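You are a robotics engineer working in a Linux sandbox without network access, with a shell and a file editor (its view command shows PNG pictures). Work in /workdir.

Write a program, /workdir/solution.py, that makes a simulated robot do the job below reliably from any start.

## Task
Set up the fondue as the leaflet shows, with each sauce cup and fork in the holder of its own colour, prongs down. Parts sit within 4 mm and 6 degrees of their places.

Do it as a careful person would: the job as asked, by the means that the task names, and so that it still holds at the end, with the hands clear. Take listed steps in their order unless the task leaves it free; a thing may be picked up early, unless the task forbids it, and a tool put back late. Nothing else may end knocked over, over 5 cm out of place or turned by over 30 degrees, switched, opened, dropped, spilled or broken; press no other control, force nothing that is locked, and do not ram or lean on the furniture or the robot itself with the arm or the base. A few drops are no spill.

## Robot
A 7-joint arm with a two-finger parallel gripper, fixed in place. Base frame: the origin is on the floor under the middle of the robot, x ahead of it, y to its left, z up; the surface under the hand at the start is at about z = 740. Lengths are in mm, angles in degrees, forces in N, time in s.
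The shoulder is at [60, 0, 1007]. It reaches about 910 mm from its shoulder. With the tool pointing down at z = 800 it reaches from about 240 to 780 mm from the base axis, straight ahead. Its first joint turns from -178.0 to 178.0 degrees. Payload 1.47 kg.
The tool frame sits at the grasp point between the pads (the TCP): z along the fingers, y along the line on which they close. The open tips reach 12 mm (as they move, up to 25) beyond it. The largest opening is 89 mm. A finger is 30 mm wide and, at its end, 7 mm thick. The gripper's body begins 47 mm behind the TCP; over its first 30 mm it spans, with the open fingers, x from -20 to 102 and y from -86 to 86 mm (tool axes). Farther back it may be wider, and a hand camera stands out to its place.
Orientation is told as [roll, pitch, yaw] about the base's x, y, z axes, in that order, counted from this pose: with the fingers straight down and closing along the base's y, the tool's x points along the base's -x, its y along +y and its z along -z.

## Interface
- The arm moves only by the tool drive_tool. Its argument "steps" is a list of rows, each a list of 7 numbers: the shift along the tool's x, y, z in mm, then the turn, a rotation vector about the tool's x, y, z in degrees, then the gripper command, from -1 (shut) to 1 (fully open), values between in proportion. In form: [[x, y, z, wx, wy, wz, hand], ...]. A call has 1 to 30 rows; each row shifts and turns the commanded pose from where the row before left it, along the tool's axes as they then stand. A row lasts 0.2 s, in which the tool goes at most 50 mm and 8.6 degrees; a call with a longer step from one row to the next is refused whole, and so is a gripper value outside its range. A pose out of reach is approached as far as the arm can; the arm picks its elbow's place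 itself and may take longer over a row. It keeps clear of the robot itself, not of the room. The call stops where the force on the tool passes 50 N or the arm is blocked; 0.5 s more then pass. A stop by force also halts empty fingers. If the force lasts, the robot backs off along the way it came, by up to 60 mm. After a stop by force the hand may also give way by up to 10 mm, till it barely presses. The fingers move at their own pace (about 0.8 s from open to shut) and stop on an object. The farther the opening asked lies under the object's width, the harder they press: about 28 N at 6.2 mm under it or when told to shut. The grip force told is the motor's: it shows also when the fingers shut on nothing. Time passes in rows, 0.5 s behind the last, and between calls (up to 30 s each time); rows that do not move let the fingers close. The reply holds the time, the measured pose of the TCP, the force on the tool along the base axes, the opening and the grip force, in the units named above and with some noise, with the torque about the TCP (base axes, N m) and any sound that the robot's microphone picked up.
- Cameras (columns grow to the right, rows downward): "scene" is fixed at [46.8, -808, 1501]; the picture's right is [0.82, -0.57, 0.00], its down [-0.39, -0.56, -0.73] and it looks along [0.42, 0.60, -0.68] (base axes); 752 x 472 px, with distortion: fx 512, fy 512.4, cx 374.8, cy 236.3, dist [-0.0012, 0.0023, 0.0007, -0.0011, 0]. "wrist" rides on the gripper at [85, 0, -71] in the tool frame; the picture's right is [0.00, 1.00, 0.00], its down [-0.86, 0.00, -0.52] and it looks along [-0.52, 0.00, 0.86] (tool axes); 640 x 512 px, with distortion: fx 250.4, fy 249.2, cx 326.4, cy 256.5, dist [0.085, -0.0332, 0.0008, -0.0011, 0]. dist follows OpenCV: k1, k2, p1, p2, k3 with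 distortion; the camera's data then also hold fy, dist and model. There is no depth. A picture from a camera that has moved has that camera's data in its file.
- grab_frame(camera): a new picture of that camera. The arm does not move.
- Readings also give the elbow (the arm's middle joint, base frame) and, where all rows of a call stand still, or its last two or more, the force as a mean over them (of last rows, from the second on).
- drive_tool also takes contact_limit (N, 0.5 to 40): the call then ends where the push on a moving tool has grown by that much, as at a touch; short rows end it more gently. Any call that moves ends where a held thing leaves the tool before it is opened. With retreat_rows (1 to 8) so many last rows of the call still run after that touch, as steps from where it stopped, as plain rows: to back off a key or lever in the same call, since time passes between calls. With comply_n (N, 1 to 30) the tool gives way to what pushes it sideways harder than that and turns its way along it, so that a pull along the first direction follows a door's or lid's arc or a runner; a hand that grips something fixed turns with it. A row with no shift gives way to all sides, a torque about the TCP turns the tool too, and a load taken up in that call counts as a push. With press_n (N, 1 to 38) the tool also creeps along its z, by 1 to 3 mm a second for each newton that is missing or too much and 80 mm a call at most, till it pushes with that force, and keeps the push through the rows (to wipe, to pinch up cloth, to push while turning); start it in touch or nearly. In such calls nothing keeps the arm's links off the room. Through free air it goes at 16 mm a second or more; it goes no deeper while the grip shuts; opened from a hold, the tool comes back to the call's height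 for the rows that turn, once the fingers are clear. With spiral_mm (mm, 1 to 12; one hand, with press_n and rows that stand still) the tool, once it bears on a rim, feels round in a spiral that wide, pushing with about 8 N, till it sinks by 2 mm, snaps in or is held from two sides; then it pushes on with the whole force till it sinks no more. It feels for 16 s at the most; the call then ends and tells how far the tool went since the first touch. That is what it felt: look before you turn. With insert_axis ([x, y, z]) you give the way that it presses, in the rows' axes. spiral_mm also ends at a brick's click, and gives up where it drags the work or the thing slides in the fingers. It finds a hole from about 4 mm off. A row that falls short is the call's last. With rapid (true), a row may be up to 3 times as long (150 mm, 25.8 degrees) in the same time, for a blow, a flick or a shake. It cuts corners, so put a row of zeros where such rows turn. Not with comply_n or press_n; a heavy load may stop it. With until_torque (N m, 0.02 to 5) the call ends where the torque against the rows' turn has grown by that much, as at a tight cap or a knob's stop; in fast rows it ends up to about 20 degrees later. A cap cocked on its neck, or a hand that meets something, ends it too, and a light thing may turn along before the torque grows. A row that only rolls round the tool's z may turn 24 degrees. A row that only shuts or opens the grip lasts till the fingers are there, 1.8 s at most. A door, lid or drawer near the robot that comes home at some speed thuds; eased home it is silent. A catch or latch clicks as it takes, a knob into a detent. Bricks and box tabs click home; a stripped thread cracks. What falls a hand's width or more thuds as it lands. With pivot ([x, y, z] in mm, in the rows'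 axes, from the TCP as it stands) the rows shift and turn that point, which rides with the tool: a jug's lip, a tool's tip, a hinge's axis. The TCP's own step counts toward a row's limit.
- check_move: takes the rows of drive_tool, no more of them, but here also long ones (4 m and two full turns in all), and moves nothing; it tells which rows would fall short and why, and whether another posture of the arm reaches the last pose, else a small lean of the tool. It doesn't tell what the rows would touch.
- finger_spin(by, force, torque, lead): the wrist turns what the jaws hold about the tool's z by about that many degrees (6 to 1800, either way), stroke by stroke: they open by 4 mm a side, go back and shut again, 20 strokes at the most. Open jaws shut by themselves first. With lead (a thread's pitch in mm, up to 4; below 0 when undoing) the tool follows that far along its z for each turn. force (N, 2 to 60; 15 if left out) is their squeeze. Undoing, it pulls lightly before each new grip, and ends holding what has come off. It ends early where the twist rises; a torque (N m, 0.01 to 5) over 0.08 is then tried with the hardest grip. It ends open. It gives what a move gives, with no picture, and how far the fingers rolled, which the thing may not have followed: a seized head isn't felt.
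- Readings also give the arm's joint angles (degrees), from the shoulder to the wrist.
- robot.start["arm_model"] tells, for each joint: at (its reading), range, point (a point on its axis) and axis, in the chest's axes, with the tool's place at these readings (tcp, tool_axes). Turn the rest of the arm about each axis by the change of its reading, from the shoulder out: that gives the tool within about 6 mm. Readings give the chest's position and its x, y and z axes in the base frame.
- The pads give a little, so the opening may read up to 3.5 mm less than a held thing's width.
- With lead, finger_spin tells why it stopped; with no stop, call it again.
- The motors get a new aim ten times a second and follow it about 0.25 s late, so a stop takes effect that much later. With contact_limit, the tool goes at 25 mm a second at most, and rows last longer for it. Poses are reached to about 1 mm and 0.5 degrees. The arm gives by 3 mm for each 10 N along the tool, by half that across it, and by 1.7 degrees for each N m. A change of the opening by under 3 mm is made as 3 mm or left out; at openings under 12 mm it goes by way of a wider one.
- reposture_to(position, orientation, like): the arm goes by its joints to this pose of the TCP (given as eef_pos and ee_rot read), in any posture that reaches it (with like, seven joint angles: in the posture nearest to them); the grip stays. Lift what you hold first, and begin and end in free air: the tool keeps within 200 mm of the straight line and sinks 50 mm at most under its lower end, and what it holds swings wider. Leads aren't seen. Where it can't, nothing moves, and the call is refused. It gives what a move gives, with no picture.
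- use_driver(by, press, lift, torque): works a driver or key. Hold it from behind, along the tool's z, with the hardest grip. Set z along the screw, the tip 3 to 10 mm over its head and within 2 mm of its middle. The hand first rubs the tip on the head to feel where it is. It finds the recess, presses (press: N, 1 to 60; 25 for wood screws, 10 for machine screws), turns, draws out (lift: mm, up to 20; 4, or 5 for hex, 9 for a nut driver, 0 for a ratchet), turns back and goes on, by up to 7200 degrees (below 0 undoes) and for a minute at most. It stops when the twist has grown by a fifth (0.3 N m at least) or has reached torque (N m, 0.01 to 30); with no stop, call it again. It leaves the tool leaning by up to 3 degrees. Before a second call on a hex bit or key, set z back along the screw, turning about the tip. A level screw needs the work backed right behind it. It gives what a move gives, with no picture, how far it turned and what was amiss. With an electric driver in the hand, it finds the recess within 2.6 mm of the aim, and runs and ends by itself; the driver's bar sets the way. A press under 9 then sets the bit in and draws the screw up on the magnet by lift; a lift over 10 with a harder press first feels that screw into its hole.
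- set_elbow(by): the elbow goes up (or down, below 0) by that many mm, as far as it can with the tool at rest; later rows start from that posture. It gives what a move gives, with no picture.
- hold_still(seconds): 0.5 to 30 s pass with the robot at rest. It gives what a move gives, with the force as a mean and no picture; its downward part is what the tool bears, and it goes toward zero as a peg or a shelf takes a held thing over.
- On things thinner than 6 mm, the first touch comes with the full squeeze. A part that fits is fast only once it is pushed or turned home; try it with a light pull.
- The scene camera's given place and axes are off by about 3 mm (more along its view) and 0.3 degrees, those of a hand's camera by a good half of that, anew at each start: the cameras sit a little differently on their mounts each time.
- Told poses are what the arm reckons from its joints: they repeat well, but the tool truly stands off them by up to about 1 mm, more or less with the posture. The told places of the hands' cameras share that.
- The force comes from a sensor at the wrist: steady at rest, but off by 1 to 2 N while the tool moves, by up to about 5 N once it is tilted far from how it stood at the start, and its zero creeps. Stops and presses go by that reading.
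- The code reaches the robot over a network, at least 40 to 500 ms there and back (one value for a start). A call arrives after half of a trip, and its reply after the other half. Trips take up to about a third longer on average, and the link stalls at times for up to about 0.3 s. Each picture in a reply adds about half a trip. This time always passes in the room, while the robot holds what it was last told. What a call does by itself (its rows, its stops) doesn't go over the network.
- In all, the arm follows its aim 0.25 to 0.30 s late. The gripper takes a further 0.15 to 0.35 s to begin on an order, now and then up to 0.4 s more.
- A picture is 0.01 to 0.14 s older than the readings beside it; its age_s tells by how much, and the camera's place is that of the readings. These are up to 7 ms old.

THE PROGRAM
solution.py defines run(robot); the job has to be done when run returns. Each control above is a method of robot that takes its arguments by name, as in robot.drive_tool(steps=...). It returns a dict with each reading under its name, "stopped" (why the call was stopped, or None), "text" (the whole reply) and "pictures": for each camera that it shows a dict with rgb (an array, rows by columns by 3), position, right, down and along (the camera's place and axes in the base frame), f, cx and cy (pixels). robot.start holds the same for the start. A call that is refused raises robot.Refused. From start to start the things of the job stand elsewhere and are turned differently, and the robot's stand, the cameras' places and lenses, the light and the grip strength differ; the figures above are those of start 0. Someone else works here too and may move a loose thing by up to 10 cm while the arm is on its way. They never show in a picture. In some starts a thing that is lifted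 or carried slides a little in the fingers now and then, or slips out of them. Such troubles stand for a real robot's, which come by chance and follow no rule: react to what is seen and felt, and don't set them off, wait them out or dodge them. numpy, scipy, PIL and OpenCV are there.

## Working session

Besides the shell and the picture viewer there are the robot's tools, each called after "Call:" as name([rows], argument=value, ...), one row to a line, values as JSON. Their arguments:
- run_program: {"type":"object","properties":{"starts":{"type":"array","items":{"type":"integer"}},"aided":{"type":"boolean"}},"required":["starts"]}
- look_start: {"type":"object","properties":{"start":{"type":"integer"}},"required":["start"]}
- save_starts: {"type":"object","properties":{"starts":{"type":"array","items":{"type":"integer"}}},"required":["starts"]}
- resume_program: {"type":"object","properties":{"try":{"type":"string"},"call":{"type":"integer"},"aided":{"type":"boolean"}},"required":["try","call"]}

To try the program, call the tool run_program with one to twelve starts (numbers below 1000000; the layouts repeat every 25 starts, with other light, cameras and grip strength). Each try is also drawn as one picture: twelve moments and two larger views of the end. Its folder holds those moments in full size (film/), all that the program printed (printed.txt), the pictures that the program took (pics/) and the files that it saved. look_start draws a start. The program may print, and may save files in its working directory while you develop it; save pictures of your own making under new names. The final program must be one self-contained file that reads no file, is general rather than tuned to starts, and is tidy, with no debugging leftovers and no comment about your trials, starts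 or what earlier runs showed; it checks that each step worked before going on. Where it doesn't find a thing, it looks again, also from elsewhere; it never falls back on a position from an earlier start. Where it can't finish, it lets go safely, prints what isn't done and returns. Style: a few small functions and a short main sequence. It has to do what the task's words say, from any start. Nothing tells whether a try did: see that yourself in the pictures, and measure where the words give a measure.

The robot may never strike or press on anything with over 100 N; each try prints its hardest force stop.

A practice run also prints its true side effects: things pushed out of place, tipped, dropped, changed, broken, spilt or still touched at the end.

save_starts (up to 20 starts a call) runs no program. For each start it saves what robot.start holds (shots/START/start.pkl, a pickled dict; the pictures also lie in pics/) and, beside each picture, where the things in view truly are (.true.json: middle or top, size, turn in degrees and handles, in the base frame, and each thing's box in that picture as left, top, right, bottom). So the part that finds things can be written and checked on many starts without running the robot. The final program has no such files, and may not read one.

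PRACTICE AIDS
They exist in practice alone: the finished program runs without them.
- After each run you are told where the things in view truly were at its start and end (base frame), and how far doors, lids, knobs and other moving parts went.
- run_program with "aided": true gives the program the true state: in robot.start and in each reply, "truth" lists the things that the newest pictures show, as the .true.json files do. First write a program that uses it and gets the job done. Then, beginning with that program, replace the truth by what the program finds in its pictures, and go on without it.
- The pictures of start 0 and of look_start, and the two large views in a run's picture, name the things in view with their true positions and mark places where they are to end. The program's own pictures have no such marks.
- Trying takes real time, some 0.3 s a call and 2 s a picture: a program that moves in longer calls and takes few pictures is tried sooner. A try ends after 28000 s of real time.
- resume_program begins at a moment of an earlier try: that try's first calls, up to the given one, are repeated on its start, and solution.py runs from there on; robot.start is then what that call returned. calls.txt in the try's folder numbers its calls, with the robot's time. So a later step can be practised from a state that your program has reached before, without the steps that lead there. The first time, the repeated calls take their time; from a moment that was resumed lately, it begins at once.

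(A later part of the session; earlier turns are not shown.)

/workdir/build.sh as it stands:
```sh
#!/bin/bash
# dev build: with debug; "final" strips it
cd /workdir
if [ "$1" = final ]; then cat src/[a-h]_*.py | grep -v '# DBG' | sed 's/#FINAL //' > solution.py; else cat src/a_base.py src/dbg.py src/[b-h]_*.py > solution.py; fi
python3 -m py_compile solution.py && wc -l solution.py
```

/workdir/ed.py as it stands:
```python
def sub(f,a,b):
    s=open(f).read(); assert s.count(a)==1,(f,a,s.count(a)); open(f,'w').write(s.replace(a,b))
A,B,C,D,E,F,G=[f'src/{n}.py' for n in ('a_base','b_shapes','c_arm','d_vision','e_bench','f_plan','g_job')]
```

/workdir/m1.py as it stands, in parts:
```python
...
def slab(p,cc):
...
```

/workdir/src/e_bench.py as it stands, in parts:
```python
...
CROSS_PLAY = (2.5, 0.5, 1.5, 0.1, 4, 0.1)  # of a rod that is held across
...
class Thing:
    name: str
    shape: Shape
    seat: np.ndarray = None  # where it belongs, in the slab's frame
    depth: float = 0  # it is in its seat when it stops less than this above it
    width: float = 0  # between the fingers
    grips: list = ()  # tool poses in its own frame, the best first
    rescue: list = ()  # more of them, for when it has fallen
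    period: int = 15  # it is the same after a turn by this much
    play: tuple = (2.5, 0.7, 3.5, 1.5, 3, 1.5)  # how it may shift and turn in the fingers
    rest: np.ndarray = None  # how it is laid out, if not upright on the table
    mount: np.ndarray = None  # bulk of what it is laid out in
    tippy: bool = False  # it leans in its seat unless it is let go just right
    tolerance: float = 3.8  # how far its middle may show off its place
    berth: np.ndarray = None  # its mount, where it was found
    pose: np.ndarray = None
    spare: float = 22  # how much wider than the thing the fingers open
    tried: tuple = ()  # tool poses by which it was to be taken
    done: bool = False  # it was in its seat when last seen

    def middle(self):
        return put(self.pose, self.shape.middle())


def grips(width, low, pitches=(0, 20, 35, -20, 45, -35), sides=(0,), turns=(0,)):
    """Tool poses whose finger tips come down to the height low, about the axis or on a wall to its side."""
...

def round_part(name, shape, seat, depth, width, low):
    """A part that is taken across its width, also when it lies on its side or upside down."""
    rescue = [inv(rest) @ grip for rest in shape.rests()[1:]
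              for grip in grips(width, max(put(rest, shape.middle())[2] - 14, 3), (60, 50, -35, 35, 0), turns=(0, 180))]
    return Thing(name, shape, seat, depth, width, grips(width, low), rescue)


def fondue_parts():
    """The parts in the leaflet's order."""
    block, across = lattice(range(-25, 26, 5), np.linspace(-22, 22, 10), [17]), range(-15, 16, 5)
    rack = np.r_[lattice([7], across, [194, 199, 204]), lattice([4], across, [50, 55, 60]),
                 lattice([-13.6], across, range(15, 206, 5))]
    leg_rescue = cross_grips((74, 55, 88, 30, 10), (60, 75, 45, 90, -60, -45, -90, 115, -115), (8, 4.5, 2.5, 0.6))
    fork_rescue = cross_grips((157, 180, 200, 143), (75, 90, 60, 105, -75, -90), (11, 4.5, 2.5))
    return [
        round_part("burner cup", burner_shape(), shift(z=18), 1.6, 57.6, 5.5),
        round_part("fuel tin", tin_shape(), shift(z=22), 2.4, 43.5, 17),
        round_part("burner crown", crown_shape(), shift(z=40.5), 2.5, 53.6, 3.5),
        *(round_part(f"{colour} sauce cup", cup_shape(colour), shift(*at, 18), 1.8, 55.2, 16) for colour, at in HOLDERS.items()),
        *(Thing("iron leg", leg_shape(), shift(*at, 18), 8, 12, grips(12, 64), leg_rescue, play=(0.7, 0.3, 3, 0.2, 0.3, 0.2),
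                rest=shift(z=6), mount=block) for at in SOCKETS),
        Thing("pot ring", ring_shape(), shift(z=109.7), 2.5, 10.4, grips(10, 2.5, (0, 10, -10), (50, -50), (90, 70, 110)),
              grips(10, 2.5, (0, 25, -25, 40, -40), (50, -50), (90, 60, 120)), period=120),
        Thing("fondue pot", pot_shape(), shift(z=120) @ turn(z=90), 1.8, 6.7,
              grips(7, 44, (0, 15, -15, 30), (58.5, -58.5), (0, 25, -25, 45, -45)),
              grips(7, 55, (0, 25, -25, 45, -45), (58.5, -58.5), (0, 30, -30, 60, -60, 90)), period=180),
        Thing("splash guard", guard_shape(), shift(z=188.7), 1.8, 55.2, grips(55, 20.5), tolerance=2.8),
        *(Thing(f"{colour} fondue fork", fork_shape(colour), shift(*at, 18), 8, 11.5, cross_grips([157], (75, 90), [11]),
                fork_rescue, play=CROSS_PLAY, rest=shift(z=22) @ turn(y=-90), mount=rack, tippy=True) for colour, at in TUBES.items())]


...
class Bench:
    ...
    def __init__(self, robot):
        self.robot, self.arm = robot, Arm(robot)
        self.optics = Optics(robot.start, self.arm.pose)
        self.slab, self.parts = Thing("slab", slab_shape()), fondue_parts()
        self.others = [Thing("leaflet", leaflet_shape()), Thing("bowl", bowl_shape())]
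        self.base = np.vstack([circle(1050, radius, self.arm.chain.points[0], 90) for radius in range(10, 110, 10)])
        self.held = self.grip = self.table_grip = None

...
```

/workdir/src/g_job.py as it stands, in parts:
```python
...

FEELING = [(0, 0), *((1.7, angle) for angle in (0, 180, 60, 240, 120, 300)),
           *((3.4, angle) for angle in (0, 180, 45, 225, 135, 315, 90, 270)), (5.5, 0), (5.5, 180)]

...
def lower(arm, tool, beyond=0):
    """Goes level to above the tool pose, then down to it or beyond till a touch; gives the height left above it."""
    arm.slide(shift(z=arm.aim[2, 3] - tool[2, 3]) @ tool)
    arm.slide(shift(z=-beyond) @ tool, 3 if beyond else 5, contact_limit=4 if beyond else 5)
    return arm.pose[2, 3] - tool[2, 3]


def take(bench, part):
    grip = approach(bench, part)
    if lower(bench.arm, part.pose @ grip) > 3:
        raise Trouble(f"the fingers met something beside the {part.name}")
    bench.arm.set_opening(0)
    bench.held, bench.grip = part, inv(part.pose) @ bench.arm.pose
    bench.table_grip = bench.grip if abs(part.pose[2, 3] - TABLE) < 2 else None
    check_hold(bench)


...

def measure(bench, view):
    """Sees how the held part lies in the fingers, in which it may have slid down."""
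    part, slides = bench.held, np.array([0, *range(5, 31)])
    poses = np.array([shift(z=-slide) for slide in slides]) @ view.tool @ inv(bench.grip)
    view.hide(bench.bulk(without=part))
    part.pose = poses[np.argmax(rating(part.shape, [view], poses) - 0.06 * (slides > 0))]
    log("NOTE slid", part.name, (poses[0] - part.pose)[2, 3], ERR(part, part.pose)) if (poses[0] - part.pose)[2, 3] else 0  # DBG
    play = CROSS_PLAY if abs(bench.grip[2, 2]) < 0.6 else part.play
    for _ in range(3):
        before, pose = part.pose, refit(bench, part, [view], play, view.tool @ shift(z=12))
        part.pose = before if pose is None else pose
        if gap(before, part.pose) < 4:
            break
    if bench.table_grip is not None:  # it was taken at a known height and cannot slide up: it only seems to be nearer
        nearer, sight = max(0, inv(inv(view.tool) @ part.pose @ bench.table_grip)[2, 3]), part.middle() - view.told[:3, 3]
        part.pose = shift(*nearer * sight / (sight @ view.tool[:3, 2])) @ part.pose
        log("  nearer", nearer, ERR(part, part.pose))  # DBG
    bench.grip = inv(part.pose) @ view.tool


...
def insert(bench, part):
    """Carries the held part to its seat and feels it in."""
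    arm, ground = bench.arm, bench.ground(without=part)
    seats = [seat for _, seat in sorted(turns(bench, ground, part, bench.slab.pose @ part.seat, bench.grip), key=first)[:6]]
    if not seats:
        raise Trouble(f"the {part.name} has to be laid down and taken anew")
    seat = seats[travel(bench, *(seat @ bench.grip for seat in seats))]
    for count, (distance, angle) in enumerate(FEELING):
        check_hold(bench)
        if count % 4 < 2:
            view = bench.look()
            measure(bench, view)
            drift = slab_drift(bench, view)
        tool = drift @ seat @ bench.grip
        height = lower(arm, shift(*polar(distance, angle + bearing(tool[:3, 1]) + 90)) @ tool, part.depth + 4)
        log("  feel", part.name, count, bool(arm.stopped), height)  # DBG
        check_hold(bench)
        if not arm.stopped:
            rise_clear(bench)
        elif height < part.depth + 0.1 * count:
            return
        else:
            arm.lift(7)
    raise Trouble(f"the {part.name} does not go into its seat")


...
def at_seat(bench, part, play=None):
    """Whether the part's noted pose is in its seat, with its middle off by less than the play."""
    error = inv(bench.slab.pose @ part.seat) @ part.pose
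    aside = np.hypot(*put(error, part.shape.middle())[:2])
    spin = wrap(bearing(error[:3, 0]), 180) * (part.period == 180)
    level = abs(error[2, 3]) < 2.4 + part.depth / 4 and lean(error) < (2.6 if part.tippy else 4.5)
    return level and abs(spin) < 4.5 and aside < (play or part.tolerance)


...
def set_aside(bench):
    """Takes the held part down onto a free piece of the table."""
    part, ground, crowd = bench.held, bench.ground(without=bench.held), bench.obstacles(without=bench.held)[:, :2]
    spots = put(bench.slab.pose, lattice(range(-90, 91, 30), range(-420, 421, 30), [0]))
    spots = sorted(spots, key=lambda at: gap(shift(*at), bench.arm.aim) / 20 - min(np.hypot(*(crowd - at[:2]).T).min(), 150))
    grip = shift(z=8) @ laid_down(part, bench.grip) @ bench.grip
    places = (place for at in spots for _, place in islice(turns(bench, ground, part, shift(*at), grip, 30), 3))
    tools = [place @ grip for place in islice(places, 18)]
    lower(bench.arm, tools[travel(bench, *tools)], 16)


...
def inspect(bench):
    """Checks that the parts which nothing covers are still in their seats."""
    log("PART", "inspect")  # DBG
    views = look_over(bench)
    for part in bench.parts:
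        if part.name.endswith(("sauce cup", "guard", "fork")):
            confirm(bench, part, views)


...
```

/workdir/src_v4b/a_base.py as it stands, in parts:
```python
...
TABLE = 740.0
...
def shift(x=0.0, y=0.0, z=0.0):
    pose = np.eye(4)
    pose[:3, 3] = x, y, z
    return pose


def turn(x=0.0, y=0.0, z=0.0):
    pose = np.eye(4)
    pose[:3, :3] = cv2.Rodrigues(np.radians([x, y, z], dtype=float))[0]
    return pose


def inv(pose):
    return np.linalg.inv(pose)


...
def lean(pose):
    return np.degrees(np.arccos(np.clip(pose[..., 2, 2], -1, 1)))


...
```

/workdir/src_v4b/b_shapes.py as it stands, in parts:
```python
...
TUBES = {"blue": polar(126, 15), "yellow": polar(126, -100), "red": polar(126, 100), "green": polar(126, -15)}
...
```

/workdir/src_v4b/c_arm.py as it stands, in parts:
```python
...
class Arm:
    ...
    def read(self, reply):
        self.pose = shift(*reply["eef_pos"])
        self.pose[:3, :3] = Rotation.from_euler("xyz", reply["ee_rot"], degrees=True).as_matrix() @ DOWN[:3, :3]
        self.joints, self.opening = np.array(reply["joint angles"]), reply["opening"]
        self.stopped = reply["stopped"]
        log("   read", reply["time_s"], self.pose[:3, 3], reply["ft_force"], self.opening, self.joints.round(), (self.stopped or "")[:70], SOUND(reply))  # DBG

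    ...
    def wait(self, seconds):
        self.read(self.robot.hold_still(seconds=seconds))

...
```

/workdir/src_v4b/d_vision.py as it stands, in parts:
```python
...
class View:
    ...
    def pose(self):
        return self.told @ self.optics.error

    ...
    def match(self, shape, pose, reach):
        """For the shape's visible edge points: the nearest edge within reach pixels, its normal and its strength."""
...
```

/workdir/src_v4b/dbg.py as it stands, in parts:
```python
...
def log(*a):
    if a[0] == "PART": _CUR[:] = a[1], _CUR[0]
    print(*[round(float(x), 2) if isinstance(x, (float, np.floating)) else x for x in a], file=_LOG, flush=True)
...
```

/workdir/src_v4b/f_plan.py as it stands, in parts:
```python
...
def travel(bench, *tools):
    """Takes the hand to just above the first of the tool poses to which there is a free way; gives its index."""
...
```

View /workdir/v/a.png

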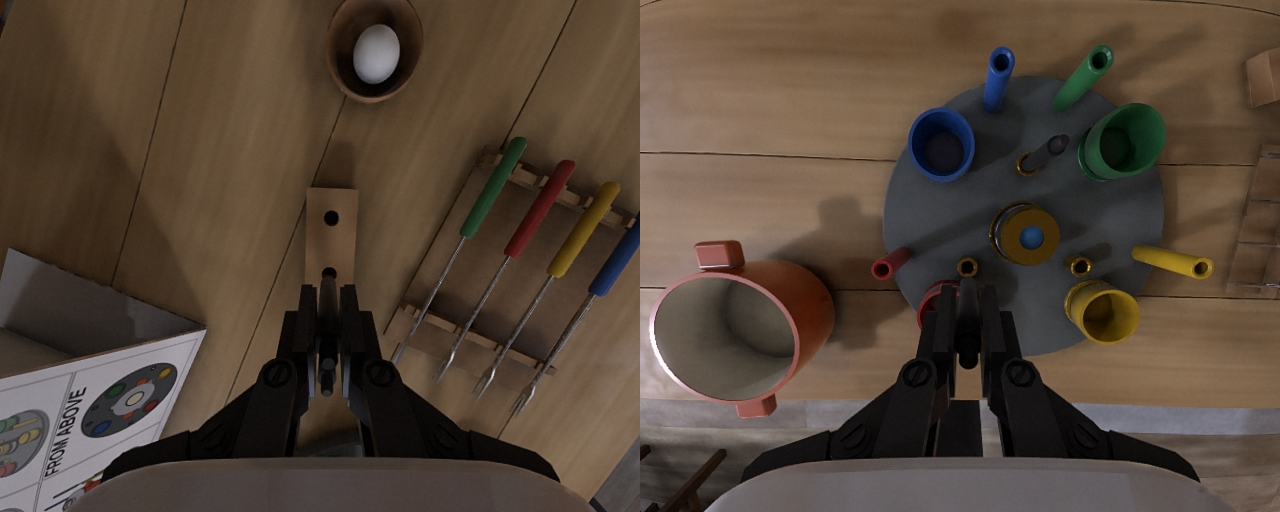

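```bash
cd /workdir && awk '/^PART burner cup/{n++} /^PART burner crown/{exit} n==1' runs/057_start510/log.txt | grep -v "   off\|predict\|route\|ahead" | cut -c1-150 | tail -n +6 | head -90
```

```text
  plan burner cup 1.31 [0]
   read 89.5 [583.8  88.3 994.5] [-0.1, 0.4, 0.4] 80.0 [-27.  -3.  36. 122.   3.  41.  -1.]  
   read 90.5 [583.8  88.3 994.5] [-0.1, 0.4, 0.3] 80.0 [-27.  -3.  36. 122.   3.  41.  -1.]  
  elbow [-27.  -3.  36. 122.   3.  41.  -1.]
   read 93.5 [672.6 167.  794.4] [-0.2, -0.1, 0.2] 80.0 [ -7.  48.  31.  83. -27.  57.  20.]  
  look 10
  refit burner cup 0.36 moved [0.5 0.2 0.2] [ 0.  0. -0.] err [ 0.  -0.7  0. ] tilt 0.0/0
   read 94.9 [671.7 167.7 794.6] [-0.2, 0.2, 0.1] 80.0 [ -7.  48.  31.  83. -27.  57.  20.]  
   read 96.8 [672.1 167.  767.1] [-0.2, 0.0, 0.1] 80.0 [ -6.  50.  30.  83. -28.  54.  21.]  
   read 98.9 [672.1 167.  767.1] [0.0, 0.1, 0.2] 57.7 [ -6.  50.  30.  83. -28.  54.  21.]  
   read 100.2 [671.9 166.8 784.4] [-0.3, 0.2, -0.6] 57.7 [ -8.  49.  32.  83. -28.  56.  21.]  
   read 101.1 [671.7 167.3 788.3] [-0.2, 0.1, -0.7] 57.7 [ -8.  49.  32.  83. -28.  57.  21.]  
  look 11
  refit burner cup 0.27 moved [0.1 0.  0.7] [-0.5 -0.3  0.1] err [ 1.3 -0.2  1.1] tilt 0.6/0
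  nearer 0.71 err [ 0.7 -0.3  0.4] tilt 0.6/0
   read 103.0 [672.2 166.4 788.2] [-0.1, 0.3, -0.5] 57.7 [10. 44.  7. 84. -6. 52.  9.]  
  elbow [10. 44.  7. 84. -6. 52.  9.]
   read 108.2 [ 462.1 -123.4  821.8] [0.1, 0.3, -0.3] 57.7 [-15.   5.  -3. 138.   1.  37. -18.]  
  look 12
  refit burner cup 0.19 moved [-0.8  0.2 -0.7] [-0.1  1.2  0.3] err [-0.3 -0.2 -0.6] tilt 0.9/1
  nearer 0 err [-0.3 -0.2 -0.6] tilt 0.9/1
  refit slab 0.17 moved [ 0.4 -0.1  0.5] [0. 0. 0.] err [ 0.8 -1.2  0.5] tilt 0.0/0
   read 110.1 [ 463.8 -124.3  821.3] [0.0, 0.2, -0.6] 57.7 [-15.   5.  -3. 138.   2.  37. -18.]  
   read 113.6 [ 464.2 -123.5  787.8] [-0.1, 0.2, -0.4] 57.7 [-15.  10.  -2. 139.   2.  30. -18.] stopped in row 14: the force on the tool changed by a
  feel burner cup 0 True 1.67
   read 114.6 [ 464.4 -124.4  794.5] [-0.2, 0.3, -0.6] 57.7 [-15.   9.  -3. 139.   2.  32. -18.]  
  look 13
  refit burner cup 0.2 moved [ 0.9 -0.1  0.6] [-0.4 -4.3  0. ] err [ 0.3 -0.5 -0.5] tilt 4.2/5
  nearer 0 err [ 0.3 -0.5 -0.5] tilt 4.2/5
  refit slab 0.16 moved [ 0.3 -0.2  0.5] [0.  0.  0.1] err [ 0.7 -1.3  0.5] tilt 0.0/0
   read 116.5 [ 466.1 -124.2  795.1] [0.0, 0.3, -0.4] 57.7 [-14.  11.  -3. 135.   1.  38. -17.]  
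   read 118.3 [ 466.9 -123.7  787.4] [-0.6, 0.4, 0.8] 57.7 [-14.  12.  -3. 135.   1.  37. -17.] stopped in row 5: the force on the tool changed by as 
  feel burner cup 1 True 2.0
   read 119.3 [ 466.4 -123.5  794.3] [-0.1, 0.2, -0.7] 57.7 [-14.  11.  -3. 135.   1.  38. -17.]  
   read 120.3 [ 463.5 -124.8  794.2] [0.1, 0.3, -0.6] 57.7 [-14.  11.  -3. 135.   0.  38. -17.]  
   read 121.8 [ 463.8 -124.6  788.4] [0.0, 0.3, -0.4] 57.1 [-14.  12.  -3. 135.   0.  37. -17.] stopped in row 4: the force on the tool changed by as 
  feel burner cup 2 True 3.0
   read 122.8 [ 462.9 -124.3  794.7] [-0.2, 0.2, -1.0] 57.1 [-14.  10.  -3. 135.   0.  38. -16.]  
   read 123.7 [ 465.  -122.8  794.7] [-0.2, 0.2, -0.7] 57.1 [-14.  11.  -3. 135.   0.  38. -16.]  
   read 125.6 [ 465.2 -123.1  786.6] [-0.4, 0.2, 0.4] 57.1 [-14.  12.  -3. 135.   1.  36. -17.] stopped in row 6: the force on the tool changed by as 
  feel burner cup 3 True 1.2
   read 126.9 [ 465.3 -123.1  786.6] [0.1, 0.2, 0.1] 75.7 [-14.  12.  -3. 135.   1.  36. -17.]  
   read 128.3 [ 464.8 -122.5  817.6] [0.1, 0.0, 0.0] 75.7 [-14.   7.  -3. 135.   1.  41. -17.]  
  look 14
  refit burner cup 0.17 moved [ 0.4 -1.1 -0.2] [-0.3 -2.7  0.1] err [-0.8 -0.2 -0.7] tilt 3.0/5
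  confirm burner cup [ 1.3 -0.1  1.5] 3.01 TRUE [1.6 0.1 2.2] tilt 5 yaw -21
PART fuel tin
   read 131.8 [575.2  -3.7 995.5] [0.0, 0.3, 0.4] 75.7 [ -6.  -6.   6. 125.   1.  41.  -1.]  
  look 15
  plan fuel tin 0.0 [0]
   read 133.8 [575.1  -4.  995.6] [-0.1, 0.4, 0.4] 65.5 [ -6.  -6.   6. 125.   1.  41.  -1.]  
   read 136.5 [660.5  34.6 815.1] [-0.1, 0.1, 0.2] 65.5 [-2. 35.  6. 94. -4. 51. -4.]  
  look 16
  refit fuel tin -0.01 moved [ 0.5 -4.   0.1] [0. 0. 0.] err [ 52.2 -34.3   0.3] tilt 0.0/0
   read 138.9 [660.1  34.7 814.6] [-0.1, 0.1, 0.1] 88.4 [-2. 35.  6. 94. -4. 51. -4.]  
   read 142.5 [617.2  53.3 956.5] [0.2, 0.4, 0.1] 88.4 [-19.  15.  22. 103.  10.  58. -77.]  
  look 17
   read 146.6 [631.   33.1 953.6] [0.0, 0.3, 0.2] 88.4 [ -9.   9.  12. 115.  -3.  39.   3.]  
  look 18
   read 150.7 [619.   11.6 957.1] [0.0, 0.0, 0.3] 88.4 [  3.  14.   4. 102. -18.  60.  82.]  
  look 19
  spot fuel tin 3 170 [0.58, 0.61, 0.17, 0.24, 0.12, 0.57, 0.17, 0.53, -0.0] err [-0.3  0.3  0.3] tilt 0.0/0
  plan fuel tin 0.0 [0]
   read 157.6 [619.   11.9 957. ] [0.1, 0.0, 0.1] 65.5 [  3.  14.   4. 103. -18.  60.  82.]  
   read 161.4 [607.2  65.5 814.2] [-0.1, 0.3, 0.2] 65.5 [ -9.  27.  17. 108. -11.  46.  12.]  
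  look 20
  refit fuel tin 0.39 moved [ 0.5 -0.5  0.2] [0. 0. 0.] err [ 0.2 -0.3  0.5] tilt 0.0/0
   read 162.8 [607.3  64.7 814.4] [-0.1, 0.2, 0.2] 65.5 [ -9.  27.  17. 108. -11.  46.  12.]  
   read 164.9 [608.7  65.  780.7] [0.0, 0.2, 0.3] 65.5 [ -8.  31.  16. 108. -12.  42.  14.]  
   read 167.0 [608.7  65.1 780.7] [-0.2, -0.1, 0.2] 44.1 [ -8.  31.  16. 108. -12.  42.  14.]  
   read 168.1 [608.2  65.4 802.4] [0.0, 0.0, -0.6] 44.1 [ -8.  29.  16. 108. -11.  44.  13.]  
  look 21
  refit fuel tin 0.37 moved [-0.2  0.9  0.4] [0.1 0.5 0.2] err [0.3 0.1 0.9] tilt 0.6/0
  nearer 0.42 err [-0.   0.1  0.5] tilt 0.6/0
   read 172.7 [ 463.2 -123.6  840.2] [0.0, 0.3, -0.4] 44.1 [-25.   2.   8. 138.  -0.  40.  -1.]  
  look 22
  refit fuel tin 0.31 moved [ 0.5 -0.   0.7] [-0.  -0.  -0.1] err [ 0.4 -0.1  1.1] tilt 0.1/1
  nearer 0.74 err [-0.3  0.1  0.3] tilt 0.1/1
  refit slab 0.26 moved [ 0.2 -0.   0.6] [0. 0. 0.] err [ 0.5 -0.1  0.6] tilt 0.0/0
   read 174.5 [ 463.2 -123.8  840.1] [-0.1, 0.2, -0.5] 44.1 [-25.   2.   8. 138.  -0.  39.  -1.]  
   read 177.2 [ 463.6 -123.8  817.6] [-1.0, 0.9, 0.2] 44.1 [-24.   5.   7. 139.  -1.  36.  -1.] stopped in row 10: the force on the tool changed by as
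  feel fuel tin 0 True 14.55
   read 178.1 [ 463.6 -124.1  825.3] [-0.2, 0.2, -0.5] 44.1 [-24.   4.   7. 138.  -1.  37.  -1.]  
  look 23
  refit fuel tin 0.29 moved [-0. -0.  0.] [-0.3  0.3  0.7] err [0.4 0.1 0.3] tilt 0.3/1
  nearer 0.0 err [0.4 0.1 0.3] tilt 0.3/1
  refit slab 0.27 moved [0.2 0.2 0.3] [0. 0. 0.] err [0.6 0.1 0.3] tilt 0.0/0
   read 179.9 [ 464.9 -124.   825. ] [-0.2, 0.1, -0.5] 44.1 [-24.   4.   7. 138.  -1.  37.   0.]  
   read 181.5 [ 465.  -124.4  818.7] [-0.1, 0.1, -0.4] 44.1 [-24.   5.   7. 138.  -1.  36.   0.] stopped in row 4: the force on the tool changed by as
  feel fuel tin 1 True 15.9
```

```bash
cd /workdir && cat > bias.py <<'EOF'
import sys,re,collections,numpy as np
np.set_printoptions(precision=2,suppress=True)
R=collections.defaultdict(list)
f=lambda s:np.array(list(map(float,s.split())))
for d in sys.argv[1:]:
    try: L=open(d+'/log.txt').read().split('\n')
    except: continue
    cur=None; offs=[]
    for l in L:
        m=re.match(r'  plan (.*) (\S+) \[(\d+)',l)
        if m: cur=m[1]; g=int(m[3]); hand=slab=None; n=0
        m=re.match(r'  route .*\] \[(.*)\]',l)
        if m and cur: p=f(m[1]); hd=p[1]+p[2]
        m=re.match(r'  refit (.*?) (\S+) moved \[(.*?)\].*err \[(.*?)\]',l)
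        if m and m[1]==cur: hand=f(m[4])
        if m and m[1]=='slab': slab=f(m[4])
        m=re.match(r'  nearer \S+ err \[(.*?)\]',l)
        if m: hand=f(m[1])
        m=re.match(r'   off \d+ \[(.*?)\]',l)
        if m: offs.append(f(m[1]))
        m=re.match(r'  feel (.*) (\d+) (\w+) (\S+)',l)
        if m and cur and hand is not None and slab is not None:
            k=' '.join(cur.split()[-2:])
            if m[2]=='0':
                a=np.radians(hd-180); M=np.array([[np.cos(a),np.sin(a)],[-np.sin(a),np.cos(a)]])
                R[k].append(np.r_[M@hand[:2],M@slab[:2],M@offs[-2][:2],M@offs[-1][:2],0,p[2]])
            elif R[k]: R[k][-1][8]=int(m[2])
for k in sorted(R):
    A=np.array(R[k]); t=A[:,2:4]-A[:,:2]+A[:,6:8]
    print(k,len(A),'hand',A[:,:2].mean(0),'slab',A[:,2:4].mean(0),'level',A[:,4:6].mean(0),A[:,4:6].std(0),'down',A[:,6:8].mean(0),A[:,6:8].std(0),'| total',t.mean(0),t.std(0),'counts',np.bincount(A[:,8].astype(int))[:8])
    if (A[:,8]>0).any(): print('      misses total',t[A[:,8]>0].mean(0), 'down',A[A[:,8]>0,6:8].mean(0))
EOF
python3 bias.py runs/05[67]*
```

```text
burner crown 20 hand [0.19 0.01] slab [0.02 0.01] level [ 0.06 -0.14] [0.42 0.33] down [ 0.65 -0.1 ] [0.53 0.27] | total [ 0.49 -0.1 ] [0.68 0.47] counts [19  0  0  0  0  0  1]
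      misses total [-0.67 -1.02] down [ 0.53 -0.76]
burner cup 20 hand [-0.43  0.12] slab [-0.03  0.02] level [0.08 0.09] [0.4  0.36] down [0.02 0.13] [0.43 0.29] | total [0.43 0.02] [0.58 0.52] counts [16  0  2  2]
      misses total [ 0.95 -0.38] down [-0.    0.09]
fondue fork 46 hand [-1.   -0.12] slab [-0.77 -0.  ] level [0.23 0.02] [0.82 0.37] down [0.2 0.1] [0.87 0.37] | total [0.43 0.22] [1.1  0.74] counts [44  1  1]
      misses total [0.58 0.45] down [0.32 0.1 ]
fondue pot 20 hand [ 0.12 -0.1 ] slab [ 0.37 -0.01] level [-0.03 -0.1 ] [0.31 0.42] down [ 0.05 -0.13] [0.3  0.56] | total [ 0.3  -0.05] [0.67 0.8 ] counts [20]
fuel tin 20 hand [ 0.04 -0.11] slab [-0.03  0.02] level [ 0.18 -0.01] [0.5  0.35] down [0.26 0.05] [0.49 0.42] | total [0.19 0.18] [0.78 0.61] counts [19  0  1]
      misses total [1.18 0.23] down [0.36 0.21]
iron leg 61 hand [-0.13  0.  ] slab [0.11 0.15] level [ 0.14 -0.14] [0.46 0.41] down [ 0.36 -0.11] [0.43 0.35] | total [0.6  0.04] [0.82 0.59] counts [59  1  0  0  0  0  0  0]
      misses total [0.37 0.21] down [ 0.33 -0.02]
pot ring 20 hand [-0.03  0.08] slab [0.15 0.13] level [ 0.08 -0.05] [0.59 0.41] down [ 0.39 -0.38] [0.44 0.44] | total [ 0.57 -0.33] [0.56 0.53] counts [20]
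sauce cup 82 hand [-0.08 -0.08] slab [0.18 0.03] level [ 0.08 -0.09] [0.47 0.4 ] down [ 0.14 -0.02] [0.44 0.28] | total [0.4  0.09] [0.67 0.65] counts [66  1  8  2  3  0  0  0]
      misses total [ 0.47 -0.08] down [ 0.26 -0.09]
splash guard 20 hand [-0.18  0.1 ] slab [0.1  0.12] level [-0.16  0.1 ] [0.52 0.48] down [0.37 0.21] [0.46 0.38] | total [0.65 0.23] [0.76 0.52] counts [17  0  1  0  1  0  0  1]
      misses total [1.08 0.54] down [0.23 0.49]
```

```bash
cd /workdir && python3 - <<'EOF'
import re,glob,numpy as np,collections
f=lambda s:np.array(list(map(float,s.split())))
R=collections.defaultdict(list)
for d in sorted(glob.glob('runs/0[45]*')):
    try: L=open(d+'/log.txt').read().split('\n')
    except: continue
    ins=False
    for l in L:
        if l.startswith('PART'): ins='inspect' in l
        m=re.match(r'  confirm (.*?) \[(.*?)\] (\S+) TRUE \[(.*?)\] tilt (\d+)',l)
        if m:
            k=' '.join(m[1].split()[-2:])+(' ins' if ins else ''); R[k].append((f(m[2])[2],float(m[3]),f(m[4])[2],int(m[5])))
for k,v in sorted(R.items()):
    A=np.array(v); good=(A[:,3]<2)&(abs(A[:,2])<1.3)
    if 'fork' in k or 'leg' in k: continue
    print(k,good.sum(),'z',np.percentile(A[good,0],[0,5,50,95,100]).round(1),'lean',np.percentile(A[good,1],[50,90,97,100]).round(1),'bad',[tuple(a) for a in A[~good].round(1).tolist()][:8])
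EOF
```

```text
burner crown 52 z [0.2 0.5 0.9 1.7 2.7] lean [0.3 0.5 0.7 1. ] bad [(2.4, 0.6, 13.0, 180.0)]
burner cup 50 z [-0.5 -0.4 -0.   0.5  0.7] lean [0.4 0.6 0.8 1.2] bad [(-3.4, 1.2, 4.2, 9.0), (0.5, 1.3, 1.2, 3.0), (0.9, 2.2, 2.2, 4.0), (1.6, 3.2, 2.2, 4.0), (1.8, 1.4, 2.2, 3.0), (1.5, 3.0, 2.2, 5.0), (0.9, 2.2, 1.2, 3.0)]
fondue pot 44 z [-1.1 -1.  -0.4  0.1  0.2] lean [0.3 0.6 0.7 0.7] bad []
fuel tin 53 z [-1.1 -0.5  0.3  1.   1.5] lean [0.7 1.4 1.6 1.8] bad [(2.7, 2.9, 1.8, 4.0)]
pot ring 45 z [-0.9 -0.8 -0.1  0.8  1.3] lean [0.4 0.7 0.8 0.9] bad []
sauce cup 199 z [0.1 0.5 0.9 1.4 1.9] lean [0.3 0.6 0.9 2.5] bad [(2.7, 2.6, 1.0, 4.0), (2.5, 2.7, 1.0, 3.0), (1.9, 2.8, 1.0, 3.0), (1.9, 3.0, 1.0, 3.0), (1.9, 2.4, 1.0, 3.0), (2.1, 2.5, 1.0, 3.0)]
sauce cup ins 172 z [-0.1  0.4  0.9  1.8  2.9] lean [1.1 1.8 2.1 3. ] bad []
splash guard 59 z [-0.4 -0.1  0.5  1.3  1.7] lean [0.3 0.6 0.7 1.7] bad [(5.6, 3.0, 5.0, 5.0), (5.0, 3.0, 5.0, 3.0), (4.2, 2.7, 4.0, 3.0), (4.0, 2.6, 4.0, 3.0), (4.8, 2.8, 5.0, 3.0), (4.8, 3.7, 4.0, 5.0), (4.2, 3.0, 4.0, 3.0), (4.2, 3.0, 4.0, 3.0)]
splash guard ins 43 z [-0.4 -0.3  0.6  1.3  1.4] lean [0.3 0.6 0.7 0.8] bad []
```

```bash
cd /workdir && python3 - <<'EOF'
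from ed import *
sub(G,'''FEELING = [(0, 0), *((1.7, angle) for angle in (0, 180, 60, 240, 120, 300)),
           *((3.4, angle) for angle in (0, 180, 45, 225, 135, 315, 90, 270)), (5.5, 0), (5.5, 180)]''',
'''# Where a seat is felt for: how far from where it shows, and in which direction from the camera's side.
FEELING = [(0.5, 180), *((1.7, angle) for angle in (180, 0, 240, 60, 120, 300)),
           *((3.4, angle) for angle in (180, 0, 225, 45, 135, 315, 90, 270)), (5.5, 180), (5.5, 0)]''')
sub(G,'''    bench.held, bench.grip = part, inv(part.pose) @ bench.arm.pose
    bench.table_grip = bench.grip if abs(part.pose[2, 3] - TABLE) < 2 else None
''','''    bench.held, bench.from_table = part, abs(part.pose[2, 3] - TABLE) < 2
    bench.grip = bench.first_grip = inv(part.pose) @ bench.arm.pose
''')
sub(E,"self.held = self.grip = self.table_grip = None","self.held = self.grip = self.first_grip = self.from_table = None")
sub(G,'''def measure(bench, view):
    """Sees how the held part lies in the fingers, in which it may have slid down."""
    part, slides = bench.held, np.array([0, *range(5, 31)])
''','''def slid(bench):
    """How far the held part seems to have slid down since it was taken."""
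    return max(0, (bench.arm.aim @ (inv(bench.first_grip) - inv(bench.grip)))[2, 3])


def measure(bench, view):
    """Sees how the held part lies in the fingers, in which it may have slid down."""
    part, slides = bench.held, np.r_[0, np.arange(30) - slid(bench)]
''')
sub(G,"- 0.06 * (slides > 0))]","- 0.06 * (slides != 0))]")
sub(G,'''    if bench.table_grip is not None:  # it was taken at a known height and cannot slide up: it only seems to be nearer
        nearer, sight = max(0, inv(inv(view.tool) @ part.pose @ bench.table_grip)[2, 3]), part.middle() - view.told[:3, 3]
''','''    if bench.from_table:  # it was taken at a known height and cannot slide up: it only seems to be nearer
        nearer, sight = max(0, inv(inv(view.tool) @ part.pose @ bench.first_grip)[2, 3]), part.middle() - view.told[:3, 3]
''')
sub(G,"+ 90)) @ tool, part.depth + 4)","+ 90)) @ tool, part.depth + 4 + slid(bench))")
sub(G,"lower(bench.arm, tools[travel(bench, *tools)], 16)","lower(bench.arm, tools[travel(bench, *tools)], 16 + slid(bench))")
sub(G,"lean(error) < (2.6 if part.tippy else 4.5)","lean(error) < part.slant")
sub(E,'''    tolerance: float = 3.8  # how far its middle may show off its place
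''','''    tolerance: float = 3.8  # how far its middle may show off its place
    slant: float = 4.5  # how far it may show leaning there
''')
sub(E,"def round_part(name, shape, seat, depth, width, low):","def round_part(name, shape, seat, depth, width, low, **more):")
sub(E,"grips(width, low), rescue)","grips(width, low), rescue, **more)")
sub(E,"1.6, 57.6, 5.5),","1.6, 57.6, 5.5, slant=2),")
sub(E,'''                fork_rescue, play=CROSS_PLAY, rest=shift(z=22) @ turn(y=-90), mount=rack, tippy=True) for colour, at in TUBES.items())]''',
'''                fork_rescue, play=CROSS_PLAY, rest=shift(z=22) @ turn(y=-90), mount=rack, tippy=True, slant=2.6)
          for colour, at in TUBES.items())]''')
sub(G,'''    """Checks that the parts which nothing covers are still in their seats."""
    log("PART", "inspect")  # DBG
''','''    """Lets things settle, and checks that the parts which nothing covers are still in their seats."""
    log("PART", "inspect")  # DBG
    bench.arm.wait(20)
''')
EOF
./build.sh; grep -n "set_aside" -A10 src/g_job.py | head -30
```

```text
1519 solution.py
363:def set_aside(bench):
364-    """Takes the held part down onto a free piece of the table."""
365-    part, ground, crowd = bench.held, bench.ground(without=bench.held), bench.obstacles(without=bench.held)[:, :2]
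366-    spots = put(bench.slab.pose, lattice(range(-90, 91, 30), range(-420, 421, 30), [0]))
367-    spots = sorted(spots, key=lambda at: gap(shift(*at), bench.arm.aim) / 20 - min(np.hypot(*(crowd - at[:2]).T).min(), 150))
368-    grip = shift(z=8) @ laid_down(part, bench.grip) @ bench.grip
369-    places = (place for at in spots for _, place in islice(turns(bench, ground, part, shift(*at), grip, 30), 3))
370-    tools = [place @ grip for place in islice(places, 18)]
371-    lower(bench.arm, tools[travel(bench, *tools)], 16 + slid(bench))
372-
373-
--
378:            set_aside(bench)
379-    except (Trouble, bench.robot.Refused):
380-        if holding(bench):
381-            bench.arm.slide(shift(z=TABLE - bench.arm.aim[2, 3]) @ bench.arm.aim, 4, contact_limit=4)
382-    if bench.held is not None:
383-        release(bench)
384-    rise_clear(bench)
385-
386-
387-def recover(bench, part):
388-    """Frees the hand and finds out how things stand after a mishap."""
```

```bash
cd /workdir && python3 - <<'EOF'
from ed import *
sub(G,'''        elif height < part.depth + 0.1 * count:
            return
''','''        elif height < part.depth + 0.1 * count:
            bench.grip = shift(z=min(height + 1, 0)) @ bench.grip
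            return
''')
EOF
./build.sh
```

```text
1520 solution.py
```

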